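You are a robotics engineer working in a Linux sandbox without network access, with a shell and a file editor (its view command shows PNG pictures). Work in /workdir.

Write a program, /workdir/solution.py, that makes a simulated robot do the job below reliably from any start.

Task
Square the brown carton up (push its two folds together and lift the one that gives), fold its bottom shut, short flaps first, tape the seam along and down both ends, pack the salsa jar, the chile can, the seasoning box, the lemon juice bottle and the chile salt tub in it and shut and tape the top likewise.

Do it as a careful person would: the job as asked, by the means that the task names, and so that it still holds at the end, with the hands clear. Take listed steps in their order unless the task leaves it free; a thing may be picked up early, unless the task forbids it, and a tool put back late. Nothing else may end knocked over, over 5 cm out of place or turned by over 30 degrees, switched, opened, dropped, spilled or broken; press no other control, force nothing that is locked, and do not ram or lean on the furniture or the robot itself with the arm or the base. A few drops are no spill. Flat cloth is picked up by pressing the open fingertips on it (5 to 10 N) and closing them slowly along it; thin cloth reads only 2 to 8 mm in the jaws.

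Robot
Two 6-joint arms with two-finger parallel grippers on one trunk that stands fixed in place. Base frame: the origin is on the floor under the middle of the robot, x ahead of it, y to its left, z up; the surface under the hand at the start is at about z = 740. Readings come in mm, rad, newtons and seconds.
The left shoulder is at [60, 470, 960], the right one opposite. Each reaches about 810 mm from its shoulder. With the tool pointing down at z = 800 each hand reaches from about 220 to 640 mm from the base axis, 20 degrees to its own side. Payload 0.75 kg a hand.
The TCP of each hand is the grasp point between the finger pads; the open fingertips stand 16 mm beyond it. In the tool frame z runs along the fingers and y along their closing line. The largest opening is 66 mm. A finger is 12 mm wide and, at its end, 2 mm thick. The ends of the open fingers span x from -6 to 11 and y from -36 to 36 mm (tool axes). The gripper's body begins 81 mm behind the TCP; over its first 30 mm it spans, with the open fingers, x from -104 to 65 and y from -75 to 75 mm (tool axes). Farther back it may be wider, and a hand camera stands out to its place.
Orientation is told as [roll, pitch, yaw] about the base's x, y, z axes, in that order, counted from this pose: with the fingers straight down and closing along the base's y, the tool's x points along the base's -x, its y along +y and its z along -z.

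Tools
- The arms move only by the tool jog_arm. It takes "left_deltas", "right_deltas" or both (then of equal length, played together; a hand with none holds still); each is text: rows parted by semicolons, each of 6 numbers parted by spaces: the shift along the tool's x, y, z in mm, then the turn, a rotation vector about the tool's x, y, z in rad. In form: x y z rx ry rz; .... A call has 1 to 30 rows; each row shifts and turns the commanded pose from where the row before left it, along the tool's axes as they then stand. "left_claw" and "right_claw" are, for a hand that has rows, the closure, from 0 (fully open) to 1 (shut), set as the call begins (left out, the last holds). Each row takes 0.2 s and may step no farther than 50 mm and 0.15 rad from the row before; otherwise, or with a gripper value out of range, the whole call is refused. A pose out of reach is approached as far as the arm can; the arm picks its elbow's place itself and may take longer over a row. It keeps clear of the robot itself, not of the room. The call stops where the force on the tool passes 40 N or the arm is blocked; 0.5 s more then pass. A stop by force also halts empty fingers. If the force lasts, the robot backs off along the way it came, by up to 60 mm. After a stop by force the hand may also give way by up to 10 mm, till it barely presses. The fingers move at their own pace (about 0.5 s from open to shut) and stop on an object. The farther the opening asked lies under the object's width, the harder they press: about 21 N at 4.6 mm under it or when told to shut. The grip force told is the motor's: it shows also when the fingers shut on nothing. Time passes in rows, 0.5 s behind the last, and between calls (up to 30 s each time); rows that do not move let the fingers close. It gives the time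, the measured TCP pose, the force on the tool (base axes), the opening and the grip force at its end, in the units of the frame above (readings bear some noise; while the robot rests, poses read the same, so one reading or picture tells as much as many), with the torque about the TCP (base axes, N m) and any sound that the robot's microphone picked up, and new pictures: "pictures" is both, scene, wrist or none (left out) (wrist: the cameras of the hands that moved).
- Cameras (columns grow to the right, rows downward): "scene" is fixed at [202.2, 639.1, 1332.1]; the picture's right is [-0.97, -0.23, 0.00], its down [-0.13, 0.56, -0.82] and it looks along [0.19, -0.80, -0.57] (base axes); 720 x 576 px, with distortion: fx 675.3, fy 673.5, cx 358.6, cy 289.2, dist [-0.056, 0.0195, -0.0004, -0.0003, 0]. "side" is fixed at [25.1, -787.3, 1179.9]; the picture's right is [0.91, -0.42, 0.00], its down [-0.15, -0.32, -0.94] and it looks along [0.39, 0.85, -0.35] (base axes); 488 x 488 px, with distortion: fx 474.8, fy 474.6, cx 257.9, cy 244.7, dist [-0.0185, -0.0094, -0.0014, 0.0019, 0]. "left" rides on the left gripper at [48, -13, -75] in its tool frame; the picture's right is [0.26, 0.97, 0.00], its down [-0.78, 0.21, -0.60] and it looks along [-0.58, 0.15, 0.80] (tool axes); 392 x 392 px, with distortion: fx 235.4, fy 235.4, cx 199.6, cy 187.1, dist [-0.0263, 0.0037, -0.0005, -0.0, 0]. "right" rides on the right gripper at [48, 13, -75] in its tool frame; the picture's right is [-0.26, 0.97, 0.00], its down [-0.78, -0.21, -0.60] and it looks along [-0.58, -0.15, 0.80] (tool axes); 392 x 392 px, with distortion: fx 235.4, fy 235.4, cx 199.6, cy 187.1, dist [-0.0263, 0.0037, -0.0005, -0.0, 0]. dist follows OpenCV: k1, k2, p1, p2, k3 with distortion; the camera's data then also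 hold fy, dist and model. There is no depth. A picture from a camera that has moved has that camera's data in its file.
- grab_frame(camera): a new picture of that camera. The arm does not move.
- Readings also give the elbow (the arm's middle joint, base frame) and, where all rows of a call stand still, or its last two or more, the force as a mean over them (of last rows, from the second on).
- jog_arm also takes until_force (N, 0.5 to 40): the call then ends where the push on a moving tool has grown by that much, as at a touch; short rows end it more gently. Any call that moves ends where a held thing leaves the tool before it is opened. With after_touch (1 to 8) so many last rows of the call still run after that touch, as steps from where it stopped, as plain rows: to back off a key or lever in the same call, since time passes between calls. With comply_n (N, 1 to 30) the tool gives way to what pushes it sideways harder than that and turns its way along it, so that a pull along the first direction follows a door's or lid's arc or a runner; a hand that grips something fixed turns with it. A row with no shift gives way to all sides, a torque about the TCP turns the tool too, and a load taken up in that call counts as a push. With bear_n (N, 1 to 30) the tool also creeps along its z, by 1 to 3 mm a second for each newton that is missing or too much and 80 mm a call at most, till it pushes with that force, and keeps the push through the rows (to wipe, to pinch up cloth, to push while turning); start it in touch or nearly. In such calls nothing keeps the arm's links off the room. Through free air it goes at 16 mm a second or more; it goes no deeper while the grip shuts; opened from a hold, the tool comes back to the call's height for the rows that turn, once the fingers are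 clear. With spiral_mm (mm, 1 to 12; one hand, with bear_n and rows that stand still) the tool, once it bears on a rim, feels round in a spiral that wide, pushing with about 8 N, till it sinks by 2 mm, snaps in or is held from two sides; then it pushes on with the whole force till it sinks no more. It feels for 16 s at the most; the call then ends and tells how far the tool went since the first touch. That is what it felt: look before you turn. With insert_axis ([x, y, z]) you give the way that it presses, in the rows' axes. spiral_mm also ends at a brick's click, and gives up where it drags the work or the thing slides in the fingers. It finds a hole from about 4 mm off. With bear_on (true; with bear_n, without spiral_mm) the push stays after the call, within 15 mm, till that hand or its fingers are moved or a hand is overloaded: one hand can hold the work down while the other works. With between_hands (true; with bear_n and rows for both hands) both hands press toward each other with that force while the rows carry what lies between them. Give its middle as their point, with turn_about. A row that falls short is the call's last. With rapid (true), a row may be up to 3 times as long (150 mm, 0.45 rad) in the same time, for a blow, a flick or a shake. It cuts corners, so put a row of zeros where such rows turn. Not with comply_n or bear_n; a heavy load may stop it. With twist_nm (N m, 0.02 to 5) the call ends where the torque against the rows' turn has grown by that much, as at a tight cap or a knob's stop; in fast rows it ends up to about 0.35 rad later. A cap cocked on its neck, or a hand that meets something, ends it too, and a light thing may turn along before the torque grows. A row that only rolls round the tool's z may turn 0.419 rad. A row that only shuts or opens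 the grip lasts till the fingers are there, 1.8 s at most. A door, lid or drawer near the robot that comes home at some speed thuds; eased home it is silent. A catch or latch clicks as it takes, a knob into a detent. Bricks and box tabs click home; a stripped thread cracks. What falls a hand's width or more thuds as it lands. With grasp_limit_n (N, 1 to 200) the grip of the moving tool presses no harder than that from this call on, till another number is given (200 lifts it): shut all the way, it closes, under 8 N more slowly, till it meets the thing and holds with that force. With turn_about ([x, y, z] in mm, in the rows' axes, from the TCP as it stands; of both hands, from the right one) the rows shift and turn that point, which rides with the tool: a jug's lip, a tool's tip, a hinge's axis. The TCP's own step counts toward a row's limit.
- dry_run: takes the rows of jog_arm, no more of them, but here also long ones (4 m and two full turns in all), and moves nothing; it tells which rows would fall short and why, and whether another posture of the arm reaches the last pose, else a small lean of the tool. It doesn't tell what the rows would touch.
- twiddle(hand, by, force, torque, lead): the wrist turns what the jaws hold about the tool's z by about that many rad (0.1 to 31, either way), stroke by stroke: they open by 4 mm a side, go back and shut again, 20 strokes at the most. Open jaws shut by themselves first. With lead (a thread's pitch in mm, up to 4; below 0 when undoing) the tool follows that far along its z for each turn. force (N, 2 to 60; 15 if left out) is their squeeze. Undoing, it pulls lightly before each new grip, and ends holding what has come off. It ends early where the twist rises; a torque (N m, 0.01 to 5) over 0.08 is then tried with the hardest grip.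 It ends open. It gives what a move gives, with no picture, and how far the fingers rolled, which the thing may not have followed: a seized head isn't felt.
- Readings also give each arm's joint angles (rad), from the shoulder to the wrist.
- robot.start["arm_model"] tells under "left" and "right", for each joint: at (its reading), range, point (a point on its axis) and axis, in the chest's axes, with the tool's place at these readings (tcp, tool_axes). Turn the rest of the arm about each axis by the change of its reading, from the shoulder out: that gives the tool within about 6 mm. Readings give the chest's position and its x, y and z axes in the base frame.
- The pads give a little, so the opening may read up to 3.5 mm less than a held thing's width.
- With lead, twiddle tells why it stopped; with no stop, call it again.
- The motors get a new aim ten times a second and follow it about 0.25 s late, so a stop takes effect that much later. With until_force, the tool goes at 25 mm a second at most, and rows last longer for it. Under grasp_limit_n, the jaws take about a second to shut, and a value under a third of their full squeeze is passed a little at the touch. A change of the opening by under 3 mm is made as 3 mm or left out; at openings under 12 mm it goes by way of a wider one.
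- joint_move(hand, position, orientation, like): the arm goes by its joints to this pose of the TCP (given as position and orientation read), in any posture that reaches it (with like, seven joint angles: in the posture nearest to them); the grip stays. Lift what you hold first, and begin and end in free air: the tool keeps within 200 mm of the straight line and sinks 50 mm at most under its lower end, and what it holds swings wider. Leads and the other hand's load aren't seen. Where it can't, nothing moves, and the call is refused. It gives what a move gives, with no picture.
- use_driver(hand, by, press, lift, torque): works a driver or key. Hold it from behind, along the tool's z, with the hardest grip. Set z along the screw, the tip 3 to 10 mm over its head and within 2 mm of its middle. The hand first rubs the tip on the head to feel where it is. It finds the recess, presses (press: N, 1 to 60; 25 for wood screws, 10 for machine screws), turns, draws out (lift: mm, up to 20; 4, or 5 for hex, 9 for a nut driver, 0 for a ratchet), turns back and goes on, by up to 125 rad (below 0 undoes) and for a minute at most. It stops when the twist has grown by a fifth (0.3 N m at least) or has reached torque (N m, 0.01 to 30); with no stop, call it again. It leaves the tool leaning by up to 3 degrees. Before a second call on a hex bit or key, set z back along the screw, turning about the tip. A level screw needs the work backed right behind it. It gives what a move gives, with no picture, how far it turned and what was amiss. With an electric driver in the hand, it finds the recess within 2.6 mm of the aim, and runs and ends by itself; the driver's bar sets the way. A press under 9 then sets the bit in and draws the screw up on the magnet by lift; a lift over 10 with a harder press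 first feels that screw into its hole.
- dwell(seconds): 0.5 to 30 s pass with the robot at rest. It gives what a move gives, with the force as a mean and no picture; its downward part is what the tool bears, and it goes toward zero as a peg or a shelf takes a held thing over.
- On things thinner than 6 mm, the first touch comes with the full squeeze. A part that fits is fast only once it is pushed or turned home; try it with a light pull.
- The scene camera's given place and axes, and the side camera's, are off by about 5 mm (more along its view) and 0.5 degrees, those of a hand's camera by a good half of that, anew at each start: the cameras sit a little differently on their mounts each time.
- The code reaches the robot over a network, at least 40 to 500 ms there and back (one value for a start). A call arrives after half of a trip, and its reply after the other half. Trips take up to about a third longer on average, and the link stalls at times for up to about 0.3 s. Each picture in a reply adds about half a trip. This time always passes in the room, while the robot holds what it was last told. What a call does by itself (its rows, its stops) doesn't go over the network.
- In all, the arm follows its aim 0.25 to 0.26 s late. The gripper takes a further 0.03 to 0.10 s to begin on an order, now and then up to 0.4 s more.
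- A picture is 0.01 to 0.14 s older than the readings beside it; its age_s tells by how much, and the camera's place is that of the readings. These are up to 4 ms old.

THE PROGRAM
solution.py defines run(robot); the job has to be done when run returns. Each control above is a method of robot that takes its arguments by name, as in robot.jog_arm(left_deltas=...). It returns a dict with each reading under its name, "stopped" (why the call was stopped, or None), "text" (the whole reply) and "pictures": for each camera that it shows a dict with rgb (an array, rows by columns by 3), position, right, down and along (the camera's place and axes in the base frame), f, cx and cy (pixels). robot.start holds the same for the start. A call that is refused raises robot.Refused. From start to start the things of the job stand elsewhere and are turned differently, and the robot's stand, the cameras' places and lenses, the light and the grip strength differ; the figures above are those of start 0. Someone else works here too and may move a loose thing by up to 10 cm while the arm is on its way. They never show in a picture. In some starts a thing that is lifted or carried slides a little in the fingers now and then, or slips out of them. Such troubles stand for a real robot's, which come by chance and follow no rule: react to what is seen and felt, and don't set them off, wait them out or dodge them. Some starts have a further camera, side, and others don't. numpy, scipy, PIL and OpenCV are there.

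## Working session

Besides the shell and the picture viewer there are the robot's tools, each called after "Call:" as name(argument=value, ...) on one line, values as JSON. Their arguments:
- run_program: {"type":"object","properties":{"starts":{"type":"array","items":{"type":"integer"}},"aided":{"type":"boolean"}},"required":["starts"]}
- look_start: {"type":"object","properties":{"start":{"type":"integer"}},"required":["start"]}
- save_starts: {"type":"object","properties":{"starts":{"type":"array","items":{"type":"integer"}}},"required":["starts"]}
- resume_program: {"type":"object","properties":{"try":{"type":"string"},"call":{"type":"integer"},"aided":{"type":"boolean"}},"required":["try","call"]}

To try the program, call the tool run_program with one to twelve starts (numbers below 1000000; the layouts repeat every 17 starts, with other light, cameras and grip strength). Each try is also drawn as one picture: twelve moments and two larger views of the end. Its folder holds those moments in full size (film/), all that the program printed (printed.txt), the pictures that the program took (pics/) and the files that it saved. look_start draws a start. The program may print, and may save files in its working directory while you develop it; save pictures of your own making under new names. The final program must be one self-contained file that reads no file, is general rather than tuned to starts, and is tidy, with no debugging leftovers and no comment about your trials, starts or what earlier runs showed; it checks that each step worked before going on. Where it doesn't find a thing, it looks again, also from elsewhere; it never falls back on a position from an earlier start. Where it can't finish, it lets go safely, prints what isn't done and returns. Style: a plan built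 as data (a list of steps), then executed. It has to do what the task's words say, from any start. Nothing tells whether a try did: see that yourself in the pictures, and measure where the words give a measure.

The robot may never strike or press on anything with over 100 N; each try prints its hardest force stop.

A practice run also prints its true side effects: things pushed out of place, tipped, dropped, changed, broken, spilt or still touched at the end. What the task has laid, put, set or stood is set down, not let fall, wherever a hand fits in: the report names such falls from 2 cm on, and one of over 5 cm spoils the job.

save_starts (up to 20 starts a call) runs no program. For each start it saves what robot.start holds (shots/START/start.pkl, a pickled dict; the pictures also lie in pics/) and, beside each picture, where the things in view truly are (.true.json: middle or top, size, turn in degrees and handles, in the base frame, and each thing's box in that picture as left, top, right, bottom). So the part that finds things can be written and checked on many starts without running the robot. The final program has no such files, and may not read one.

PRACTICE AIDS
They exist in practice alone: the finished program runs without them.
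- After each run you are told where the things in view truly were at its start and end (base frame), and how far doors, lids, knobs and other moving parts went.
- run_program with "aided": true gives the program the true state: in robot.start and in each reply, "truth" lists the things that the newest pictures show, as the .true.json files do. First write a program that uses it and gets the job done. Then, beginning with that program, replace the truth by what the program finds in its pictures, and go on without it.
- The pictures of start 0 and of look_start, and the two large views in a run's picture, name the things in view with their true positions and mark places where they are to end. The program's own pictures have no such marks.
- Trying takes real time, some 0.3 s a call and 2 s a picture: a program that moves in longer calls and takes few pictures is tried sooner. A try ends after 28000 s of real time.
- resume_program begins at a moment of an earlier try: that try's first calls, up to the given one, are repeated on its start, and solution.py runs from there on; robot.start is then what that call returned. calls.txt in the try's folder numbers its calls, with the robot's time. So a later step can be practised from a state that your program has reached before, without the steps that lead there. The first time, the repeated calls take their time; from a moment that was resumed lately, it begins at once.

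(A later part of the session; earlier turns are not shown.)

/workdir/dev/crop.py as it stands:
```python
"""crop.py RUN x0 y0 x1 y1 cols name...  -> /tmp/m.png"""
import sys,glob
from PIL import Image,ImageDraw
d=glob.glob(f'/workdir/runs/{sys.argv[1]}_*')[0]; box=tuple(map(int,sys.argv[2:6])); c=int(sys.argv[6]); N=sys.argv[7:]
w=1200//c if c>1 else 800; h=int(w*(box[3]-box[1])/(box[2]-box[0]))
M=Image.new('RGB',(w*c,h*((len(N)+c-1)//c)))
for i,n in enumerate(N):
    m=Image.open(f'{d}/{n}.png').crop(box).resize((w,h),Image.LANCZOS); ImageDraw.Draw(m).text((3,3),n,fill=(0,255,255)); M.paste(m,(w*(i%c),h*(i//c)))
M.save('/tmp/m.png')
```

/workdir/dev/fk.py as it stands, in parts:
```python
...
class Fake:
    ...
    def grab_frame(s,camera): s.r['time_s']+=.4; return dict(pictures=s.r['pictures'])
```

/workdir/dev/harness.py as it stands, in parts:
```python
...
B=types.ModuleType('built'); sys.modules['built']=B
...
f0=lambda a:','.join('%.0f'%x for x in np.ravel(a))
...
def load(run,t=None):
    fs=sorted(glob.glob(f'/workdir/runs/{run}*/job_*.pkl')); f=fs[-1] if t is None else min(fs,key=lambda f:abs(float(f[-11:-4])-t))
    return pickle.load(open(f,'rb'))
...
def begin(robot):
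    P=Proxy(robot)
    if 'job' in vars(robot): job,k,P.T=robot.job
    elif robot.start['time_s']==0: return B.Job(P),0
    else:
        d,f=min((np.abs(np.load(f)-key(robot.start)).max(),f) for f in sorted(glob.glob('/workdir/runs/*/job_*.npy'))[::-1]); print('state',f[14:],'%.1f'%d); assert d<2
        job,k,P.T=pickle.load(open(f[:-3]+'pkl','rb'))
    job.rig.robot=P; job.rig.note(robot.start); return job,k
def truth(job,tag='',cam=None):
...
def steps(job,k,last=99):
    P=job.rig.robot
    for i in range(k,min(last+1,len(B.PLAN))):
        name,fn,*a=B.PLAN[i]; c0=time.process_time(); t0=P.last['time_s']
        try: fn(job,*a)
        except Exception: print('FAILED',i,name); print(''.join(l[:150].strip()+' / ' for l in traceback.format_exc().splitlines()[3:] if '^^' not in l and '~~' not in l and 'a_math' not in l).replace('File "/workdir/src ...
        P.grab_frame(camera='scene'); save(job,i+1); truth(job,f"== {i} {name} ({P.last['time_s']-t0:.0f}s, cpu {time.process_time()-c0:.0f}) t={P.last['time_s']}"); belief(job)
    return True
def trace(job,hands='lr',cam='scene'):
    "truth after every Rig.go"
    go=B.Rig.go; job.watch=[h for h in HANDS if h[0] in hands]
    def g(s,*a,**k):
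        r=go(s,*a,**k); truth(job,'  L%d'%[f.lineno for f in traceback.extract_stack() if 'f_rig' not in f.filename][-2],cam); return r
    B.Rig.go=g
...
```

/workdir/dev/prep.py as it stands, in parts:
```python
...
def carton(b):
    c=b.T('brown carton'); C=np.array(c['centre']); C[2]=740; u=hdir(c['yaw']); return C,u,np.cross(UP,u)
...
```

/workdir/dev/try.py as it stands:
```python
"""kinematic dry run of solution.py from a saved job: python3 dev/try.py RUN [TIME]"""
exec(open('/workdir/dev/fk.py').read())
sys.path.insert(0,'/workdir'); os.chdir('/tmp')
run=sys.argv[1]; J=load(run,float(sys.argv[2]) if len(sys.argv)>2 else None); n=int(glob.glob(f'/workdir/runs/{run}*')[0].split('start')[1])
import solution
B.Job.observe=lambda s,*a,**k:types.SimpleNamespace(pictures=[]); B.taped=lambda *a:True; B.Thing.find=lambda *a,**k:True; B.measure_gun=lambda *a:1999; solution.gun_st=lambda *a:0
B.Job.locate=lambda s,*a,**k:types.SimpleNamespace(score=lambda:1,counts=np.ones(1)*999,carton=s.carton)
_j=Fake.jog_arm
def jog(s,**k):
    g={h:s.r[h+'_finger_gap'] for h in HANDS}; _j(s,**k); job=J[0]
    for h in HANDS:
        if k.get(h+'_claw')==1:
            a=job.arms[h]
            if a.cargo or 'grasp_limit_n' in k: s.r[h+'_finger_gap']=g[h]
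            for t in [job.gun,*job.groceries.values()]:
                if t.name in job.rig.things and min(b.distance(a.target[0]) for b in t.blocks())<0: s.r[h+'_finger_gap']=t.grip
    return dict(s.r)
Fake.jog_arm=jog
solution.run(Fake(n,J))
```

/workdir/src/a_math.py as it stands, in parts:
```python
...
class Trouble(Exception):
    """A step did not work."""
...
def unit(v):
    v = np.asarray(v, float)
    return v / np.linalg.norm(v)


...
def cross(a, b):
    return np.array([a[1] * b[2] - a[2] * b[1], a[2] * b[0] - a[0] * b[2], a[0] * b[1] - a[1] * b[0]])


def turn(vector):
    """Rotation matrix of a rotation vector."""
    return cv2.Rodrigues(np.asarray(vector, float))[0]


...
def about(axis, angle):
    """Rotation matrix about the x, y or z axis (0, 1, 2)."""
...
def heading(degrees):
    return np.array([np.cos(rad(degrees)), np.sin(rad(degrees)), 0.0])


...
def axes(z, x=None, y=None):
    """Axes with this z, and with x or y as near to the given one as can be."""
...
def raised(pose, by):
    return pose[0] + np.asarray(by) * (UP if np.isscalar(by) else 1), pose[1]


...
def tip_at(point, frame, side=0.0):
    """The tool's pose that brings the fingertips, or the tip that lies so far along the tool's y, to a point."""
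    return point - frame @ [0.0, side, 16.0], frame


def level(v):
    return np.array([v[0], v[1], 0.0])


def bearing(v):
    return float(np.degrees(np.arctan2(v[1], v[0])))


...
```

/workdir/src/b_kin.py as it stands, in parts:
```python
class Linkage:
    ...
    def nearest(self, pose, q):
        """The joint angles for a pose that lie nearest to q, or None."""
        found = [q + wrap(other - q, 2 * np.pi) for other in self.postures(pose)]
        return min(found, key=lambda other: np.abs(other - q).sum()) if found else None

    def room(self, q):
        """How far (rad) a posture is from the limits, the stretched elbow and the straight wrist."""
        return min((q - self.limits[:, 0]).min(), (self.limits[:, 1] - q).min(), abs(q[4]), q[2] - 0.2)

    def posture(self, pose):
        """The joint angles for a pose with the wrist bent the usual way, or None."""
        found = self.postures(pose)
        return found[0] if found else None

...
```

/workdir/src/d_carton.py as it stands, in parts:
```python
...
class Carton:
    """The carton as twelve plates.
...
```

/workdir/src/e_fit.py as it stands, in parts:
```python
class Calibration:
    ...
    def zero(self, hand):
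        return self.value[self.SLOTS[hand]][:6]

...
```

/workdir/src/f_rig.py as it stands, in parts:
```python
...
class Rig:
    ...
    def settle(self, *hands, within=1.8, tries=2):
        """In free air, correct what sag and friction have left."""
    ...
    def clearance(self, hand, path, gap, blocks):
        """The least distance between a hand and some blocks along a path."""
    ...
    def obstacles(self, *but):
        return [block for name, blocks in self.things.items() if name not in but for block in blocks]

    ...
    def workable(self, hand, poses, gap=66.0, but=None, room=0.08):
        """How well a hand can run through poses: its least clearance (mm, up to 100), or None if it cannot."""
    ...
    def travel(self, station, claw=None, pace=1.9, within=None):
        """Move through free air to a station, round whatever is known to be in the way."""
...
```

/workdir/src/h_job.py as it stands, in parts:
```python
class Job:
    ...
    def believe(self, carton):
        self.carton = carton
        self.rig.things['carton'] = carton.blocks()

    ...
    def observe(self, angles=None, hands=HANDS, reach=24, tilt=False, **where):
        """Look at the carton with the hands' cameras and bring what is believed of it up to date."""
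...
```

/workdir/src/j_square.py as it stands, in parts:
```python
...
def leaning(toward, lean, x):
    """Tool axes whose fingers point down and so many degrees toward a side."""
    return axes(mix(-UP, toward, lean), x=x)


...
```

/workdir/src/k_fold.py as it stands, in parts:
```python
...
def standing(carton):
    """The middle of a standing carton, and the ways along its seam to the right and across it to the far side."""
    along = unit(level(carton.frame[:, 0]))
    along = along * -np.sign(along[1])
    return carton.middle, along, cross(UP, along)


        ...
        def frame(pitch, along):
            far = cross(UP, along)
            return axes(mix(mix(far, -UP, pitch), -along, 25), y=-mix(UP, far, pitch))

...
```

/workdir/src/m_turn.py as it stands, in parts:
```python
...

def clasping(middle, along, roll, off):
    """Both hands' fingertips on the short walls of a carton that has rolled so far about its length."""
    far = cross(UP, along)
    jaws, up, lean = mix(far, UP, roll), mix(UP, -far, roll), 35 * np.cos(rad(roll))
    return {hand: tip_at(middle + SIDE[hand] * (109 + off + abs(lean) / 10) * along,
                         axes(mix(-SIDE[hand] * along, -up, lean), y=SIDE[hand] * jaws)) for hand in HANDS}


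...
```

Call:
resume_program(try="092_start7", call=321, aided=true)

```text
start 7: the program ran to its end; ended at 614 s after 23 calls; force stops 1, the hardest at 40 N; side effects: kit carton right is still touched; kit carton left bottom is still touched; kit carton back bottom is still touched; kit salsa is still touched; kit chiles is still touched; kit mix is still touched; picture: runs/093_start7/film.png
truly, at the start (base frame, mm): brown carton middle [315.0, 75.0, 742.0], turned -90.0 degrees; salsa jar middle [417.0, 287.0, 778.0], turned 28.0 degrees; brown carton inside top [268.0, 75.0, 813.0], turned -90.0 degrees; chile can middle [499.0, 32.0, 770.0], turned 83.0 degrees; seasoning box middle [526.0, 219.0, 779.0], turned 67.0 degrees; lemon juice bottle middle [474.0, -83.0, 782.0], turned -48.0 degrees; chile salt tub middle [490.0, -160.0, 781.0], turned -90.0 degrees; brown carton back wall middle [315.0, -65.0, 751.0], turned to 178.0 degrees (shut 90.0, open 0.0); brown carton back top flap middle [404.0, -65.0, 751.0], turned to 0.0 degrees (shut 90.0, open 0.0); brown carton back bottom flap middle [226.0, -65.0, 751.0], turned to 0.0 degrees (shut 90.0, open 0.0); red tape gun middle [356.0, -283.0, 769.0], turned 5.0 degrees; brown carton front top flap middle [404.0, 75.0, 742.0], turned to 0.0 degrees (shut 90.0, open 0.0); brown carton left wall middle [315.0, 110.0, 748.0], turned to 2.0 degrees (shut 90.0, open 0.0); brown carton left top flap middle [400.0, 110.0, 748.0], turned to 0.0 degrees (shut 90.0, open 0.0); brown carton front bottom flap middle [226.0, 75.0, 742.0], turned to 0.0 degrees (shut 90.0, open 0.0); brown carton left bottom flap middle [230.0, 110.0, 748.0], turned to 0.0 degrees (shut 90.0, open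 0.0)
truly, at the end (base frame, mm): brown carton middle [400.0, 5.0, 864.0], turned 96.0 degrees; salsa jar middle [110.0, 298.0, 871.0], turned -92.0 degrees; brown carton inside top [328.0, -2.0, 911.0], turned 96.0 degrees; chile can middle [26.0, -190.0, 863.0], turned 22.0 degrees; seasoning box middle [111.0, 191.0, 872.0], turned 97.0 degrees; lemon juice bottle middle [114.0, -189.0, 875.0], turned 102.0 degrees; chile salt tub middle [490.0, -160.0, 781.0], turned -90.0 degrees; brown carton right wall middle [317.0, 107.0, 864.0], turned to 87.2 degrees (shut 90.0, open 0.0); brown carton left bottom flap middle [337.0, -72.0, 900.0], turned to 112.1 degrees (shut 90.0, open 0.0); brown carton right bottom flap middle [319.0, 72.0, 911.0], turned to 92.7 degrees (shut 90.0, open 0.0); brown carton left wall middle [339.0, -105.0, 864.0], turned to 87.2 degrees (shut 90.0, open 0.0); brown carton right top flap middle [317.0, 107.0, 779.0], turned to -0.0 degrees (shut 90.0, open 0.0); brown carton front bottom flap middle [364.0, 2.0, 917.0], turned to 90.4 degrees (shut 90.0, open 0.0); brown carton back bottom flap middle [292.0, 1.0, 917.0], turned to 90.4 degrees (shut 90.0, open 0.0); brown carton back wall middle [256.0, -3.0, 864.0], turned to 92.8 degrees (shut 90.0, open 0.0); brown carton front top flap middle [395.0, 5.0, 775.0], turned to 6.7 degrees (shut 90.0, open 0.0)
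truly, parts that move: brown carton back wall turns from 90 (shut) to 0 (open) degrees: 178 at the start, 92.7 to 178 on the way, 92.8 at the end; brown carton back top flap turns from 90 (shut) to 0 (open) degrees: 0 at the start, -2.1 to 0 on the way, -2.1 at the end; brown carton back bottom flap turns from 90 (shut) to 0 (open) degrees: 0 at the start, 0 to 90.4 on the way, 90.4 at the end; brown carton front top flap turns from 90 (shut) to 0 (open) degrees: 0 at the start, 0 to 6.7 on the way, 6.7 at the end; brown carton left wall turns from 90 (shut) to 0 (open) degrees: 2 at the start, 2 to 87.3 on the way, 87.2 at the end; brown carton left top flap turns from 90 (shut) to 0 (open) degrees: 0 at the start, 0 to 0.4 on the way, 0.4 at the end; brown carton front bottom flap turns from 90 (shut) to 0 (open) degrees: 0 at the start, 0 to 90.4 on the way, 90.4 at the end; brown carton left bottom flap turns from 90 (shut) to 0 (open) degrees: 0 at the start, 0 to 115.8 on the way, 112.1 at the end
state 092_start7/job_00582.9.npy 0.7
  L51 t=587 C 388,2,864 y90 t90 a=87 BB=90 FB=90 LB=93 RB=93 |l tip 307,125,864 d1,2,-1 F-5,6,4 g66 |r tip 305,-125,861 d1,-1,3 F-5,-6,3 g0
  L53 t=592 C 387,5,864 y94 t90 a=87 BB=90 FB=90 LB=93 RB=93 |l tip 314,114,861 d-6,-7,3 F-6,15,4 g66 |r tip 310,-113,862 d-4,7,1 F-6,-16,5 g0
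  L56 t=594 C 387,5,864 y94 t90 a=87 BB=90 FB=90 LB=93 RB=93 |l tip 313,114,901 d-5,-7,5 F0,7,-8 g66 |r tip 312,-113,902 d-5,7,3 F1,-7,-7 g0
  L56 t=597 C 371,10,864 y100 t90 a=87 BB=90 FB=90 LB=93 RB=93 |l tip 312,110,904 d-4,-3,2 F3,5,2 g66 |r tip 314,-111,910 d-7,5,-4 F4,-5,6 g0
  L56 t=600 C 375,9,864 y101 t90 a=87 BB=90 FB=90 LB=93 RB=93 |l tip 312,107,908 d-3,-2,-3 F-8,11,9 g65 |r tip 320,-111,911 d-11,6,-5 F-3,-10,9 g0
  L56 t=602 C 381,7,864 y99 t90 a=87 BB=90 FB=90 LB=93 RB=93 |l tip 309,105,907 d1,-1,-1 F-9,9,9 g65 |r tip 316,-106,916 d-7,3,-10 F-5,-7,14 g0
  L56 t=605 C 389,3,864 y96 t90 a=87 BB=90 FB=90 LB=93 RB=93 |l tip 307,105,901 d3,0,5 F-2,3,-8 g66 |r tip 313,-103,919 d-2,-2,-13 F-2,-2,7 g0
  L56 t=608 C 390,3,864 y96 t90 a=87 BB=90 FB=90 LB=104 RB=93 |l tip 310,107,902 d2,-1,3 F2,2,-7 g66 |r tip 310,-102,920 d1,-4,-14 F-3,-5,7 g0
  L56 t=611 C 387,2,865 y95 t90 a=87 BB=90 FB=90 LB=104 RB=93 |l tip 314,106,905 d-2,1,1 F9,-3,-5 g66 |r tip 314,-102,920 d-2,-4,-14 F6,2,7 g0
  STOP 613.3 stopped in row 5 (right hand): the force on the tool passed its limit at 40 N (the readings are from after the stop); the commanded pose is now the me
FAILED 14 turn the carton over
m_turn.py", line 57, in turn_over / rig.go(clasping(goal + 14 * UP, right, 180, -6), step=12, push=squeeze) / File "/workdir/dev/harness.py", line 70, in g / r=go(s,*a,**k); truth(job,'  L%d'%[f.lineno for f in traceback.extract_stack() if 'f_rig' not in f.filename][-2],cam); return r / f_rig.py", line 175, in go / return self.play(paths, **options) / f_rig.py", line 142, in play / require('until_force' in options, f'the arm was stopped: {stopped}') / raise Trouble(trouble) / built.Trouble: the arm was stopped: stopped in row 5 (right hand): the force on the tool passed its limit at 40 N (the readings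 are from after the sto / 
 t=613 C 400,5,864 y96 t90 a=87 BB=90 FB=90 LB=115 RB=93 |l tip 313,109,869 d0,0,0 F1,-1,-7 g66 |r tip 329,-99,919 d0,0,0 F-2,-1,1 g0
   belief C 379,-2,864 y90 up [ 0. -1.  0.] a=89 BB=90 FB=90 LB=91 RB=92
```

```bash
cd /workdir && ls runs/093*/pics | grep png | tail -12; python3 dev/crop.py 093 200 130 560 420 3 $(ls runs/093*/pics | grep scene.png | tail -10 | head -6 | sed 's/.png//;s/^/pics\//')
```

```text
377_scene.png
381_scene.png
383_scene.png
385_scene.png
387_scene.png
389_scene.png
391_scene.png
393_scene.png
395_scene.png
397_scene.png
```

View /tmp/m.png

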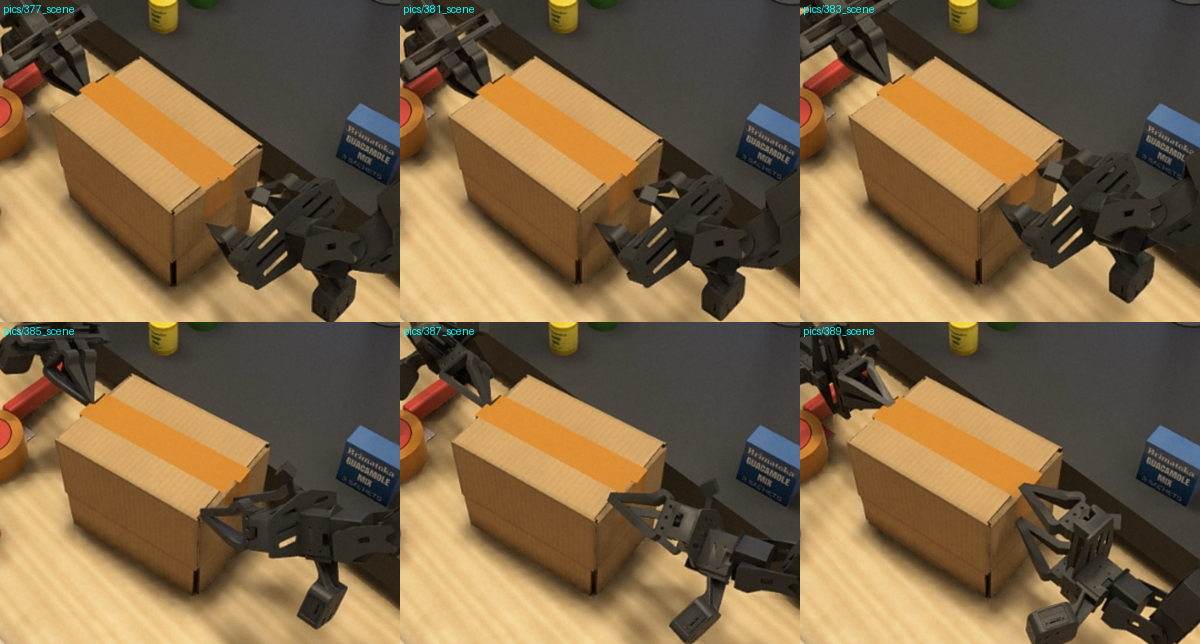

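```bash
cd /workdir; cat > solution.py <<'E'
import sys; sys.path.insert(0,'/workdir/dev')
from harness import *
def run(robot):
    job,k=begin(robot); rig=job.rig; job.watch=HANDS; P=rig.robot
    def z():
        P.grab_frame(camera='scene'); T=P.fresh; return f0([T[n]['centre'][2] if n in T else 0 for n in('brown carton','brown carton right wall','brown carton left wall')])
    def st(m,u,off,dz,kind):
        far=cross(UP,u); o={}
        for h in HANDS:
            s=SIDE[h]
            if kind=='lean': o[h]=tip_at(m+s*(112+off)*u+dz*UP,axes(mix(-s*u,-UP,35),y=s*far))
            if kind=='flat': o[h]=tip_at(m+s*(109+off)*u+dz*UP,axes(mix(-s*u,-UP,3),y=s*far))
            if kind=='pad':
                R=axes(mix(-UP,-s*u,42),x=-far); o[h]=tip_at(m+s*(109+off)*u+(dz+30)*UP,R,33*np.sign(R[:,1]@u)*s)
        return o
    for kind,g,F,sink in (('lean',66,12,10),('flat',50,5,6),('flat',0,5,6),('pad',66,5,6)):
        m,u,_=B.standing(job.carton); sq={h:-F*SIDE[h]*u for h in HANDS}
        rig.travel(st(m,u,40,10,kind),claw=dict.fromkeys(HANDS,g)); rig.go(st(m,u,12,0,kind),step=14); rig.settle(*HANDS,within=2.5)
        rig.go(st(m,u,-sink,0,kind),step=5,push=sq); truth(job,kind,'scene')
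        rig.go(st(m,u,-sink,22,kind),step=8,push=sq); print('   z',z(),z(),z(),z()); truth(job,'  up')
        rig.go(st(m,u,-sink,0,kind),step=8,push=sq); rig.go(st(m,u,40,0,kind),st(m,u,60,90,kind),step=14)
        job.observe()
E
timeout 300 python3 dev/try.py 092 582.9 2>&1 | tail -5 | cut -c1-300
```

```text
    paths = {hand: self.route(hand, pose, gaps[hand], pace, self.obstacles() + others[hand]) for hand, pose in station.items()}
                   ~~~~~~~~~~^^^^^^^^^^^^^^^^^^^^^^^^^^^^^^^^^^^^^^^^^^^^^^^^^^^^^^^^^^^^^^^
  File "/workdir/src/f_rig.py", line 258, in route
    raise Trouble(f'no free way for the {hand} hand')
built.Trouble: no free way for the right hand
```

```bash
cd /workdir && timeout 300 python3 dev/try.py 092 582.9 2>&1 | head -8 | cut -c1-200; sed -i "s/rig.travel(st(m,u,40,10,kind),claw=dict.fromkeys(HANDS,g)); /rig.travel(st(m,u,60,110,kind),claw=dict.fromkeys(HANDS,g)); rig.go(st(m,u,40,10,kind)); /; s/dz+30)\*UP/dz+22)*UP/; s/-s\*u,42)/-s*u,48)/; s/axes(mix(-s\*u,-UP,3),y=s\*far))/axes(mix(-s*u,-UP,6),y=s*far)); o[h]=raised(o[h],15.)/" solution.py;  timeout 300 python3 dev/try.py 092 582.9 2>&1 | tail -5 | cut -c1-300
```

```text
lean t=8  |l tip 299,92,869 d8,11,-5 F1,-1,1 g66 |r tip 298,-91,869 d8,-10,-5 F1,1,1 g66
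   z 0,0,0 0,0,0 0,0,0 0,0,0
  up t=9  |l tip 299,92,896 d9,10,-10 F1,-1,1 g66 |r tip 297,-91,894 d9,-10,-9 F1,1,1 g66
Traceback (most recent call last):
  File "/workdir/dev/try.py", line 19, in <module>
    solution.run(Fake(n,J))
    ~~~~~~~~~~~~^^^^^^^^^^^
  File "/workdir/solution.py", line 18, in run
   z 0,0,0 0,0,0 0,0,0 0,0,0
pad t=51  |l tip 304,77,912 d4,4,-1 F1,-1,1 g66 |r tip 302,-76,912 d4,-4,-1 F1,1,1 g66
   z 0,0,0 0,0,0 0,0,0 0,0,0
  up t=53  |l tip 303,77,936 d5,4,-4 F1,-1,1 g66 |r tip 302,-76,936 d5,-4,-3 F1,1,1 g66
```

Call:
resume_program(try="092_start7", call=321, aided=true)

```text
start 7: the program crashed; ended at 610 s after 20 calls; force stops 1, the hardest at 47 N; side effects: kit salsa is still touched; kit chiles is still touched; kit mix is still touched; kit juice is still touched; kit gun is still touched; picture: runs/094_start7/film.png
truly, at the start (base frame, mm): brown carton middle [315.0, 75.0, 742.0], turned -90.0 degrees; salsa jar middle [417.0, 287.0, 778.0], turned 28.0 degrees; brown carton inside top [268.0, 75.0, 813.0], turned -90.0 degrees; chile can middle [499.0, 32.0, 770.0], turned 83.0 degrees; seasoning box middle [526.0, 219.0, 779.0], turned 67.0 degrees; lemon juice bottle middle [474.0, -83.0, 782.0], turned -48.0 degrees; chile salt tub middle [490.0, -160.0, 781.0], turned -90.0 degrees; brown carton back wall middle [315.0, -65.0, 751.0], turned to 178.0 degrees (shut 90.0, open 0.0); brown carton back top flap middle [404.0, -65.0, 751.0], turned to 0.0 degrees (shut 90.0, open 0.0); brown carton back bottom flap middle [226.0, -65.0, 751.0], turned to 0.0 degrees (shut 90.0, open 0.0); red tape gun middle [356.0, -283.0, 769.0], turned 5.0 degrees; brown carton front top flap middle [404.0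, 75.0, 742.0], turned to 0.0 degrees (shut 90.0, open 0.0); brown carton left wall middle [315.0, 110.0, 748.0], turned to 2.0 degrees (shut 90.0, open 0.0); brown carton left top flap middle [400.0, 110.0, 748.0], turned to 0.0 degrees (shut 90.0, open 0.0); brown carton front bottom flap middle [226.0, 75.0, 742.0], turned to 0.0 degrees (shut 90.0, open 0.0); brown carton left bottom flap middle [230.0, 110.0, 748.0], turned to 0.0 degrees (shut 90.0, open 0.0)
truly, at the end (base frame, mm): brown carton middle [386.0, 4.0, 864.0], turned 93.0 degrees; salsa jar middle [111.0, 298.0, 871.0], turned -92.0 degrees; brown carton inside top [314.0, 0.0, 911.0], turned 93.0 degrees; chile can middle [26.0, -190.0, 863.0], turned 22.0 degrees; seasoning box middle [111.0, 191.0, 872.0], turned 97.0 degrees; lemon juice bottle middle [114.0, -189.0, 875.0], turned 102.0 degrees; chile salt tub middle [490.0, -160.0, 781.0], turned -90.0 degrees; brown carton right wall middle [309.0, 110.0, 864.0], turned to 87.3 degrees (shut 90.0, open 0.0); brown carton left wall middle [319.0, -103.0, 864.0], turned to 87.3 degrees (shut 90.0, open 0.0); brown carton right bottom flap middle [309.0, 75.0, 911.0], turned to 92.8 degrees (shut 90.0, open 0.0); brown carton left bottom flap middle [319.0, -68.0, 912.0], turned to 92.8 degrees (shut 90.0, open 0.0); brown carton right top flap middle [309.0, 110.0, 779.0], turned to -0.0 degrees (shut 90.0, open 0.0); brown carton left top flap middle [319.0, -103.0, 779.0], turned to 0.4 degrees (shut 90.0, open 0.0); brown carton back bottom flap middle [278.0, 5.0, 917.0], turned to 90.4 degrees (shut 90.0, open 0.0); brown carton front bottom flap middle [350.0, 2.0, 917.0], turned to 90.4 degrees (shut 90.0, open 0.0); brown carton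 back wall middle [242.0, 3.0, 864.0], turned to 92.7 degrees (shut 90.0, open 0.0)
truly, parts that move: brown carton back wall turns from 90 (shut) to 0 (open) degrees: 178 at the start, 92.7 to 178 on the way, 92.7 at the end; brown carton back top flap turns from 90 (shut) to 0 (open) degrees: 0 at the start, 0 to 0 on the way, 0 at the end; brown carton back bottom flap turns from 90 (shut) to 0 (open) degrees: 0 at the start, 0 to 90.4 on the way, 90.4 at the end; brown carton front top flap turns from 90 (shut) to 0 (open) degrees: 0 at the start, 0 to 0 on the way, 0 at the end; brown carton left wall turns from 90 (shut) to 0 (open) degrees: 2 at the start, 2 to 87.3 on the way, 87.3 at the end; brown carton left top flap turns from 90 (shut) to 0 (open) degrees: 0 at the start, 0 to 0.4 on the way, 0.4 at the end; brown carton front bottom flap turns from 90 (shut) to 0 (open) degrees: 0 at the start, 0 to 90.4 on the way, 90.4 at the end; brown carton left bottom flap turns from 90 (shut) to 0 (open) degrees: 0 at the start, 0 to 92.8 on the way, 92.8 at the end
state 092_start7/job_00582.9.npy 0.7
lean t=591 C 387,5,864 y93 t90 a=87 BB=90 FB=90 LB=93 RB=93 |l tip 315,115,861 d-7,-12,2 F-8,26,4 g66 |r tip 315,-112,860 d-8,10,4 F-8,-24,4 g66
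   z 864,864,864 864,864,864 864,864,864 864,864,864
  up t=594 C 387,4,864 y93 t90 a=87 BB=90 FB=90 LB=93 RB=93 |l tip 316,114,879 d-8,-11,7 F0,17,-9 g66 |r tip 314,-112,880 d-7,11,5 F1,-18,-8 g66
  STOP 610.3 stopped in row 1 (right hand): the force on the tool passed its limit at 47 N (the readings are from after the stop); the commanded pose is now the me
Traceback (most recent call last):
  File "solution.py", line 18, in run
    rig.travel(st(m,u,60,110,kind),claw=dict.fromkeys(HANDS,g)); rig.go(st(m,u,40,10,kind)); rig.go(st(m,u,12,0,kind),step=14); rig.settle(*HANDS,within=2.5)
                                                                                                                                ~~~~~~~~~~^^^^^^^^^^^^^^^^^^^
  File "/workdir/src/f_rig.py", line 198, in settle
    self.play({hand: [self.arms[hand].goal] for hand in hands})
    ~~~~~~~~~^^^^^^^^^^^^^^^^^^^^^^^^^^^^^^^^^^^^^^^^^^^^^^^^^^
  File "/workdir/src/f_rig.py", line 142, in play
    require('until_force' in options, f'the arm was stopped: {stopped}')
    ~~~~~~~^^^^^^^^^^^^^^^^^^^^^^^^^^^^^^^^^^^^^^^^^^^^^^^^^^^^^^^^^^^^^
  File "/workdir/src/a_math.py", line 118, in require
    raise Trouble(trouble)
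built.Trouble: the arm was stopped: stopped in row 1 (right hand): the force on the tool passed its limit at 47 N (the readings are from after the stop); the commanded pose is now the measured one
```

```bash
cd /workdir; python3 - <<'E'
s=open('solution.py').read()
s=s.replace("axes(mix(-s*u,-UP,35),y=s*far)","axes(mix(-s*u,-UP,35),y=-s*far)").replace("axes(mix(-s*u,-UP,6),y=s*far)); o[h]=raised(o[h],15.)","axes(mix(-s*u,-UP,2),y=-s*far)); o[h]=raised(o[h],20.)")
s=s.replace("(('lean',66,12,10),('flat',50,5,6),('flat',0,5,6),('pad',66,5,6))","(('lean',66,5,6),('flat',50,5,6),('pad',66,5,6))")
s=s.replace("sq={h:","print([rig.workable(h,[st(m,u,40,0,kind)[h],st(m,u,0,0,kind)[h]],but=('carton',)) for h in HANDS]); sq={h:")
open('solution.py','w').write(s)
E
timeout 300 python3 dev/try.py 092 582.9 2>&1 | grep -v "z 0\|up t" | cut -c1-300
```

```text
[np.float64(92.0465266105877), np.float64(71.40591881581143)]
lean t=11  |l tip 304,102,866 d3,5,-2 F1,-1,1 g66 |r tip 303,-101,866 d3,-4,-2 F1,1,1 g66
[np.float64(75.595278345262), None]
flat t=24  |l tip 304,100,884 d4,4,-1 F1,-1,1 g50 |r tip 303,-99,884 d4,-4,-1 F1,1,1 g50
[100.0, 100.0]
pad t=41  |l tip 304,78,911 d4,4,-1 F1,-1,1 g66 |r tip 302,-76,911 d4,-4,-1 F1,1,1 g66
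```

Call:
resume_program(try="092_start7", call=321, aided=true)

```text
start 7: the program ran to its end; ended at 653 s after 49 calls; force stops 0; side effects: kit salsa is still touched; kit chiles is still touched; kit mix is still touched; kit juice is still touched; picture: runs/095_start7/film.png
truly, at the start (base frame, mm): brown carton middle [315.0, 75.0, 742.0], turned -90.0 degrees; salsa jar middle [417.0, 287.0, 778.0], turned 28.0 degrees; brown carton inside top [268.0, 75.0, 813.0], turned -90.0 degrees; chile can middle [499.0, 32.0, 770.0], turned 83.0 degrees; seasoning box middle [526.0, 219.0, 779.0], turned 67.0 degrees; lemon juice bottle middle [474.0, -83.0, 782.0], turned -48.0 degrees; chile salt tub middle [490.0, -160.0, 781.0], turned -90.0 degrees; brown carton back wall middle [315.0, -65.0, 751.0], turned to 178.0 degrees (shut 90.0, open 0.0); brown carton back top flap middle [404.0, -65.0, 751.0], turned to 0.0 degrees (shut 90.0, open 0.0); brown carton back bottom flap middle [226.0, -65.0, 751.0], turned to 0.0 degrees (shut 90.0, open 0.0); red tape gun middle [356.0, -283.0, 769.0], turned 5.0 degrees; brown carton front top flap middle [404.0, 75.0, 742.0], turned to 0.0 degrees (shut 90.0, open 0.0); brown carton left wall middle [315.0, 110.0, 748.0], turned to 2.0 degrees (shut 90.0, open 0.0); brown carton left top flap middle [400.0, 110.0, 748.0], turned to 0.0 degrees (shut 90.0, open 0.0); brown carton front bottom flap middle [226.0, 75.0, 742.0], turned to 0.0 degrees (shut 90.0, open 0.0); brown carton left bottom flap middle [230.0, 110.0, 748.0], turned to 0.0 degrees (shut 90.0, open 0.0)
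truly, at the end (base frame, mm): brown carton middle [391.0, 8.0, 864.0], turned 98.0 degrees; salsa jar middle [111.0, 298.0, 871.0], turned -92.0 degrees; brown carton inside top [320.0, -2.0, 911.0], turned 98.0 degrees; chile can middle [26.0, -190.0, 863.0], turned 22.0 degrees; seasoning box middle [111.0, 191.0, 872.0], turned 97.0 degrees; lemon juice bottle middle [114.0, -189.0, 875.0], turned 102.0 degrees; chile salt tub middle [490.0, -160.0, 781.0], turned -90.0 degrees; brown carton right bottom flap middle [308.0, 71.0, 911.0], turned to 92.8 degrees (shut 90.0, open 0.0); brown carton left bottom flap middle [331.0, -69.0, 912.0], turned to 92.7 degrees (shut 90.0, open 0.0); brown carton back bottom flap middle [283.0, -1.0, 917.0], turned to 90.3 degrees (shut 90.0, open 0.0); brown carton right wall middle [304.0, 107.0, 864.0], turned to 87.3 degrees (shut 90.0, open 0.0); brown carton left wall middle [334.0, -105.0, 864.0], turned to 87.3 degrees (shut 90.0, open 0.0); brown carton front bottom flap middle [355.0, 3.0, 917.0], turned to 90.4 degrees (shut 90.0, open 0.0); brown carton back wall middle [248.0, -6.0, 864.0], turned to 92.7 degrees (shut 90.0, open 0.0); brown carton right top flap middle [304.0, 107.0, 779.0], turned to -0.0 degrees (shut 90.0, open 0.0); brown carton left top flap middle [334.0, -104.0, 779.0], turned to 0.4 degrees (shut 90.0, open 0.0)
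truly, parts that move: brown carton back wall turns from 90 (shut) to 0 (open) degrees: 178 at the start, 92.7 to 178 on the way, 92.7 at the end; brown carton back top flap turns from 90 (shut) to 0 (open) degrees: 0 at the start, 0 to 0 on the way, 0 at the end; brown carton back bottom flap turns from 90 (shut) to 0 (open) degrees: 0 at the start, 0 to 90.4 on the way, 90.3 at the end; brown carton front top flap turns from 90 (shut) to 0 (open) degrees: 0 at the start, 0 to 0 on the way, 0 at the end; brown carton left wall turns from 90 (shut) to 0 (open) degrees: 2 at the start, 2 to 87.3 on the way, 87.3 at the end; brown carton left top flap turns from 90 (shut) to 0 (open) degrees: 0 at the start, 0 to 0.4 on the way, 0.4 at the end; brown carton front bottom flap turns from 90 (shut) to 0 (open) degrees: 0 at the start, 0 to 90.4 on the way, 90.4 at the end; brown carton left bottom flap turns from 90 (shut) to 0 (open) degrees: 0 at the start, 0 to 92.8 on the way, 92.7 at the end
state 092_start7/job_00582.9.npy 0.7
[np.float64(92.0465266105877), np.float64(71.40591881581143)]
lean t=594 C 386,5,864 y93 t90 a=87 BB=90 FB=90 LB=93 RB=93 |l tip 310,111,862 d-2,-5,1 F-7,12,3 g66 |r tip 311,-109,862 d-4,4,2 F-7,-13,3 g66
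   z 864,864,864 864,864,864 864,864,864 864,864,864
  up t=596 C 386,5,864 y93 t90 a=87 BB=90 FB=90 LB=93 RB=93 |l tip 309,111,881 d-1,-4,4 F1,5,-8 g66 |r tip 308,-109,880 d-2,3,5 F1,-5,-6 g66
[None, np.float64(34.61294937676424)]
flat t=617 C 392,5,864 y95 t90 a=87 BB=90 FB=90 LB=93 RB=93 |l tip 303,108,882 d-0,-5,1 F-8,16,6 g50 |r tip 320,-109,886 d-7,6,-3 F-4,-14,7 g50
   z 882,882,883 882,882,883 882,882,883 882,882,883
  up t=619 C 392,6,882 y95 t90 a=87 BB=90 FB=90 LB=93 RB=93 |l tip 303,109,900 d-0,-5,5 F4,6,-12 g50 |r tip 321,-108,906 d-8,6,-0 F7,-5,-10 g50
[100.0, 100.0]
pad t=641 C 391,7,864 y97 t90 a=87 BB=90 FB=90 LB=93 RB=93 |l tip 306,83,909 d-1,-3,1 F-8,18,6 g66 |r tip 324,-87,911 d-5,6,-1 F-6,-15,5 g66
   z 881,882,880 881,883,880 881,883,881 882,883,881
  up t=644 C 390,7,882 y98 t90 a=87 BB=90 FB=90 LB=93 RB=93 |l tip 303,83,927 d1,-3,5 F-0,5,-9 g66 |r tip 323,-88,926 d-5,6,6 F2,-5,-8 g66
```

```bash
cd /workdir; python3 - <<'E'
p='src/m_turn.py'; s=open(p).read()
s=s[:s.index('def clasping')]+'''def clasping(point, along, roll, off):
    """Both hands' fingertips square on the short walls of a carton that has rolled so far about its length."""
    back = mix(cross(UP, along), UP, roll)
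    return {hand: tip_at(point + SIDE[hand] * (109 + off) * along, axes(-SIDE[hand] * along, x=-back)) for hand in HANDS}


def turn_over(job):
    """Clasp the empty carton between both hands, roll it half a turn and set it down on its bottom."""
    rig, right = job.rig, heading(-90)
    goal = BENCH + 30 * heading(90) + (TABLE_Z + 57.0) * UP
    for attempt in range(3):
        carton, (middle, along, _) = job.carton, standing(job.carton)
        first, last = middle - 26 * UP, goal + 26 * UP
        squeeze = {hand: -5.0 * SIDE[hand] * along for hand in HANDS}
        rig.travel(clasping(first + 45 * UP, along, 0, 32), claw={'left': 36, 'right': 0})
        rig.go(clasping(first, along, 0, 12), step=14)
        rig.settle(*HANDS, within=2.5)
        rig.go(clasping(first, along, 0, -7), step=5, push=squeeze)
        way = [clasping(level(first + (last - first) * k / 6) + 885 * UP, unit(along + (right - along) * k / 6), 30 * k, -7) for k in range(7)]
        rig.go(*way, clasping(last + 14 * UP, right, 180, -7), step=12, swing=0.1, push=squeeze)
        rig.go(clasping(last - 4 * UP, right, 180, -7), step=5, push=squeeze)
        rig.go(clasping(last, right, 180, 16), clasping(last + 70 * UP, right, 180, 40), step=14)
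        job.believe(Carton(goal, turn(np.pi * right) @ about(2, rad(-90 - bearing(along))) @ carton.frame, carton.angles))
        job.observe(dict.fromkeys(FLAPS[4:], (-12, 12)))
        if job.carton.frame[2, 1] > 0.9:
            return
    raise Trouble('the carton could not be turned over')
'''
open(p,'w').write(s)
E
cat > /tmp/a.py <<'E'
exec(open('/workdir/dev/fk.py').read())
job,k,T=load('092',582.9); rig=job.rig
for cx,cy in ((312,0),(312,30),(330,0),(330,30),(290,0),(330,-30)):
  for yaw in (-90,-82,-98):
        u=heading(yaw); out=[]
        for h in HANDS:
            P=[clasping(np.array([cx,cy,z]),u,r,o)[h] for r,z,o in [(0,883,32),(0,838,12)]+[(r,885,-7) for r in range(0,181,15)]+[(180,819,0),(180,823,16),(180,893,40)]]
            L=job.arms[h].linkage; qs=[L.posture(P[0])]
            for p in P[1:]: qs.append(L.nearest(p,qs[-1]))
            out.append('%s room %.2f clr %.0f %.0f'%(h[0],min(L.room(x-rig.calibration.zero(h)) for x in qs),rig.clearance(h,qs,36,rig.obstacles('carton','table')),rig.clearance(h,qs,36,rig.things['table'])))
        print(cx,cy,yaw,out,np.array(qs).min(0),np.array(qs).max(0))
E
timeout 100 python3 /tmp/a.py
```

```text
312 0 -90 ['l room -1.60 clr 35 4', 'r room -1.62 clr -6 4'] [ 0.4  0.5  2.2  2.   1.4 -4.6] [ 0.5  0.8  2.4  2.1  1.5 -1.3]
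312 0 -82 ['l room -1.71 clr -1 4', 'r room -1.48 clr -11 4'] [ 0.3  0.6  2.1  1.8  1.4 -4.5] [ 0.5  0.9  2.2  1.9  1.5 -1.2]
312 0 -98 ['l room -1.46 clr 66 4', 'r room -1.73 clr -1 4'] [ 0.5  0.5  2.3  2.2  1.5 -4.8] [ 0.6  0.8  2.5  2.3  1.6 -1.5]
312 30 -90 ['l room -1.63 clr 35 4', 'r room -1.58 clr -6 4'] [ 0.5  0.6  2.2  2.   1.4 -4.6] [ 0.6  0.8  2.3  2.2  1.5 -1.3]
312 30 -82 ['l room -1.75 clr -1 4', 'r room -1.45 clr -11 4'] [ 0.4  0.6  2.   1.8  1.4 -4.5] [ 0.6  0.9  2.1  2.   1.5 -1.2]
312 30 -98 ['l room -1.49 clr 66 4', 'r room -1.68 clr -1 4'] [ 0.6  0.5  2.3  2.3  1.4 -4.7] [ 0.7  0.8  2.5  2.4  1.6 -1.4]
330 0 -90 ['l room -1.55 clr 53 4', 'r room -1.57 clr -11 4'] [ 0.4  0.6  2.2  1.9  1.4 -4.6] [ 0.5  0.8  2.3  2.1  1.5 -1.3]
330 0 -82 ['l room -1.67 clr 17 4', 'r room -1.43 clr -11 4'] [ 0.3  0.6  2.   1.7  1.4 -4.5] [ 0.5  0.9  2.1  1.9  1.5 -1.2]
330 0 -98 ['l room -1.41 clr 84 4', 'r room -1.69 clr 2 4'] [ 0.5  0.5  2.3  2.2  1.4 -4.7] [ 0.6  0.8  2.5  2.3  1.6 -1.4]
330 30 -90 ['l room -1.58 clr 53 4', 'r room -1.54 clr -11 4'] [ 0.5  0.6  2.1  2.   1.4 -4.6] [ 0.6  0.8  2.3  2.1  1.5 -1.3]
330 30 -82 ['l room -1.71 clr 17 4', 'r room -1.40 clr -11 4'] [ 0.4  0.6  1.9  1.8  1.4 -4.4] [ 0.5  0.9  2.1  1.9  1.5 -1.2]
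330 30 -98 ['l room -1.44 clr 84 4', 'r room -1.65 clr 3 4'] [ 0.6  0.5  2.2  2.3  1.4 -4.7] [ 0.7  0.8  2.4  2.4  1.5 -1.4]
290 0 -90 ['l room -1.65 clr 13 4', 'r room -1.67 clr 3 4'] [ 0.4  0.5  2.3  2.   1.5 -4.7] [ 0.6  0.8  2.4  2.1  1.6 -1.4]
290 0 -82 ['l room -1.75 clr -21 4', 'r room -1.54 clr -11 4'] [ 0.4  0.6  2.1  1.8  1.5 -4.6] [ 0.5  0.8  2.3  1.9  1.5 -1.3]
290 0 -98 ['l room -1.52 clr 44 4', 'r room -1.77 clr -21 4'] [ 0.5  0.5  2.4  2.3  1.5 -4.8] [ 0.7  0.8  2.6  2.4  1.7 -1.5]
330 -30 -90 ['l room -1.52 clr 53 4', 'r room -1.60 clr -11 4'] [ 0.3  0.6  2.2  1.8  1.5 -4.6] [ 0.4  0.8  2.3  2.   1.5 -1.3]
330 -30 -82 ['l room -1.63 clr 17 4', 'r room -1.46 clr -23 4'] [ 0.2  0.6  2.   1.7  1.5 -4.5] [ 0.4  0.9  2.2  1.8  1.5 -1.2]
330 -30 -98 ['l room -1.38 clr 84 4', 'r room -1.73 clr -2 4'] [ 0.3  0.5  2.3  2.1  1.5 -4.8] [ 0.5  0.8  2.5  2.2  1.6 -1.4]
```

```bash
cd /workdir && python3 - <<'E'
p='src/m_turn.py'; s=open(p).read()
a=s.index('def clasping'); b=s.index('def turn_over')
s=s[:a]+'''def clasping(point, along, roll, off):
    """A grip on the carton's short walls: the right fingertips are a pivot, the left ones have rolled it so far."""
    far = cross(UP, along)
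    return {'left': tip_at(point - (109 + off) * along, axes(along, x=-mix(far, -UP, roll))),
            'right': tip_at(point + (110 + off) * along, leaning(-along, 66, -far))}


'''+s[b:]
s=s.replace("middle - 26 * UP, goal + 26 * UP","middle - 34 * UP, goal + 34 * UP").replace("{'left': 36, 'right': 0}","{'left': 40, 'right': 0}").replace("885 * UP","890 * UP").replace("BENCH + 30 * heading(90) +","BENCH +")
open(p,'w').write(s)
E
sed -i 's/\[(0,883,32),(0,838,12)\]/[(0,875,32),(0,830,12)]/; s/(180,819,0),(180,823,16),(180,893,40)/(180,827,0),(180,831,16),(180,901,40)/; s/(r,885,-7)/(r,890,-7)/' /tmp/a.py; timeout 100 python3 /tmp/a.py | cut -c1-150 | head -12
cat > solution.py <<'E'
import sys; sys.path.insert(0,'/workdir/dev')
from harness import *
def run(robot):
    job,k=begin(robot); rig=job.rig
    trace(job)
    steps(job,k)
E
timeout 300 python3 dev/try.py 092 582.9 2>&1 | tail -3 | cut -c1-300
```

```text
312 0 -90 ['l room 0.41 clr 35 12', 'r room 0.73 clr 12 53'] [ 0.5  0.2  2.3  1.7  0.9 -1.2] [ 0.6  0.5  2.4  2.   1.  -0.9]
312 0 -82 ['l room 0.42 clr -1 12', 'r room 0.68 clr -1 53'] [ 0.4  0.3  2.1  1.5  1.  -1.1] [ 0.5  0.5  2.2  1.7  1.1 -0.9]
312 0 -98 ['l room 0.39 clr 66 12', 'r room 0.58 clr 42 53'] [ 0.6  0.1  2.4  2.   0.8 -1.3] [ 0.7  0.5  2.5  2.3  1.  -1.1]
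312 30 -90 ['l room 0.42 clr 35 12', 'r room 0.72 clr 24 53'] [ 0.5  0.2  2.2  1.8  0.9 -1.2] [ 0.7  0.5  2.3  2.   1.  -0.9]
312 30 -82 ['l room 0.42 clr -1 12', 'r room 0.66 clr 9 53'] [ 0.5  0.3  2.1  1.6  1.  -1. ] [ 0.6  0.6  2.1  1.8  1.  -0.8]
312 30 -98 ['l room 0.40 clr 66 12', 'r room 0.64 clr 44 53'] [ 0.7  0.2  2.3  2.1  0.8 -1.3] [ 0.8  0.5  2.5  2.3  0.9 -1.1]
330 0 -90 ['l room 0.41 clr 53 12', 'r room 0.72 clr 3 53'] [ 0.4  0.2  2.2  1.7  0.9 -1.2] [ 0.6  0.5  2.3  1.9  1.  -0.9]
330 0 -82 ['l room 0.42 clr 17 12', 'r room 0.66 clr -2 53'] [ 0.4  0.3  2.1  1.5  1.  -1. ] [ 0.5  0.6  2.1  1.7  1.1 -0.8]
330 0 -98 ['l room 0.37 clr 84 12', 'r room 0.63 clr 27 53'] [ 0.5  0.1  2.4  1.9  0.8 -1.3] [ 0.6  0.5  2.5  2.2  1.  -1. ]
330 30 -90 ['l room 0.41 clr 53 12', 'r room 0.69 clr 12 53'] [ 0.5  0.3  2.2  1.7  0.9 -1.1] [ 0.6  0.5  2.3  2.   1.  -0.9]
330 30 -82 ['l room 0.42 clr 17 12', 'r room 0.64 clr 8 53'] [ 0.5  0.4  2.   1.5  1.  -1. ] [ 0.6  0.6  2.1  1.7  1.1 -0.8]
330 30 -98 ['l room 0.38 clr 84 12', 'r room 0.69 clr 38 53'] [ 0.6  0.2  2.3  2.   0.8 -1.3] [ 0.7  0.5  2.4  2.3  0.9 -1. ]
  L57 t=23  |l tip 309,151,903 d3,-2,-2 F1,-1,1 g40 |r tip 310,-153,901 d2,3,-0 F1,1,1 g0
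== 14 turn the carton over (23s, cpu 0) t=23.3 t=23  |l tip 309,151,903 d3,-2,-2 F1,-1,1 g40 |r tip 310,-153,901 d2,3,-0 F1,1,1 g0
   belief C 240,-2,797 y90 up [ 0.  1. -0.] a=89 BB=90 FB=90 LB=91 RB=92
```

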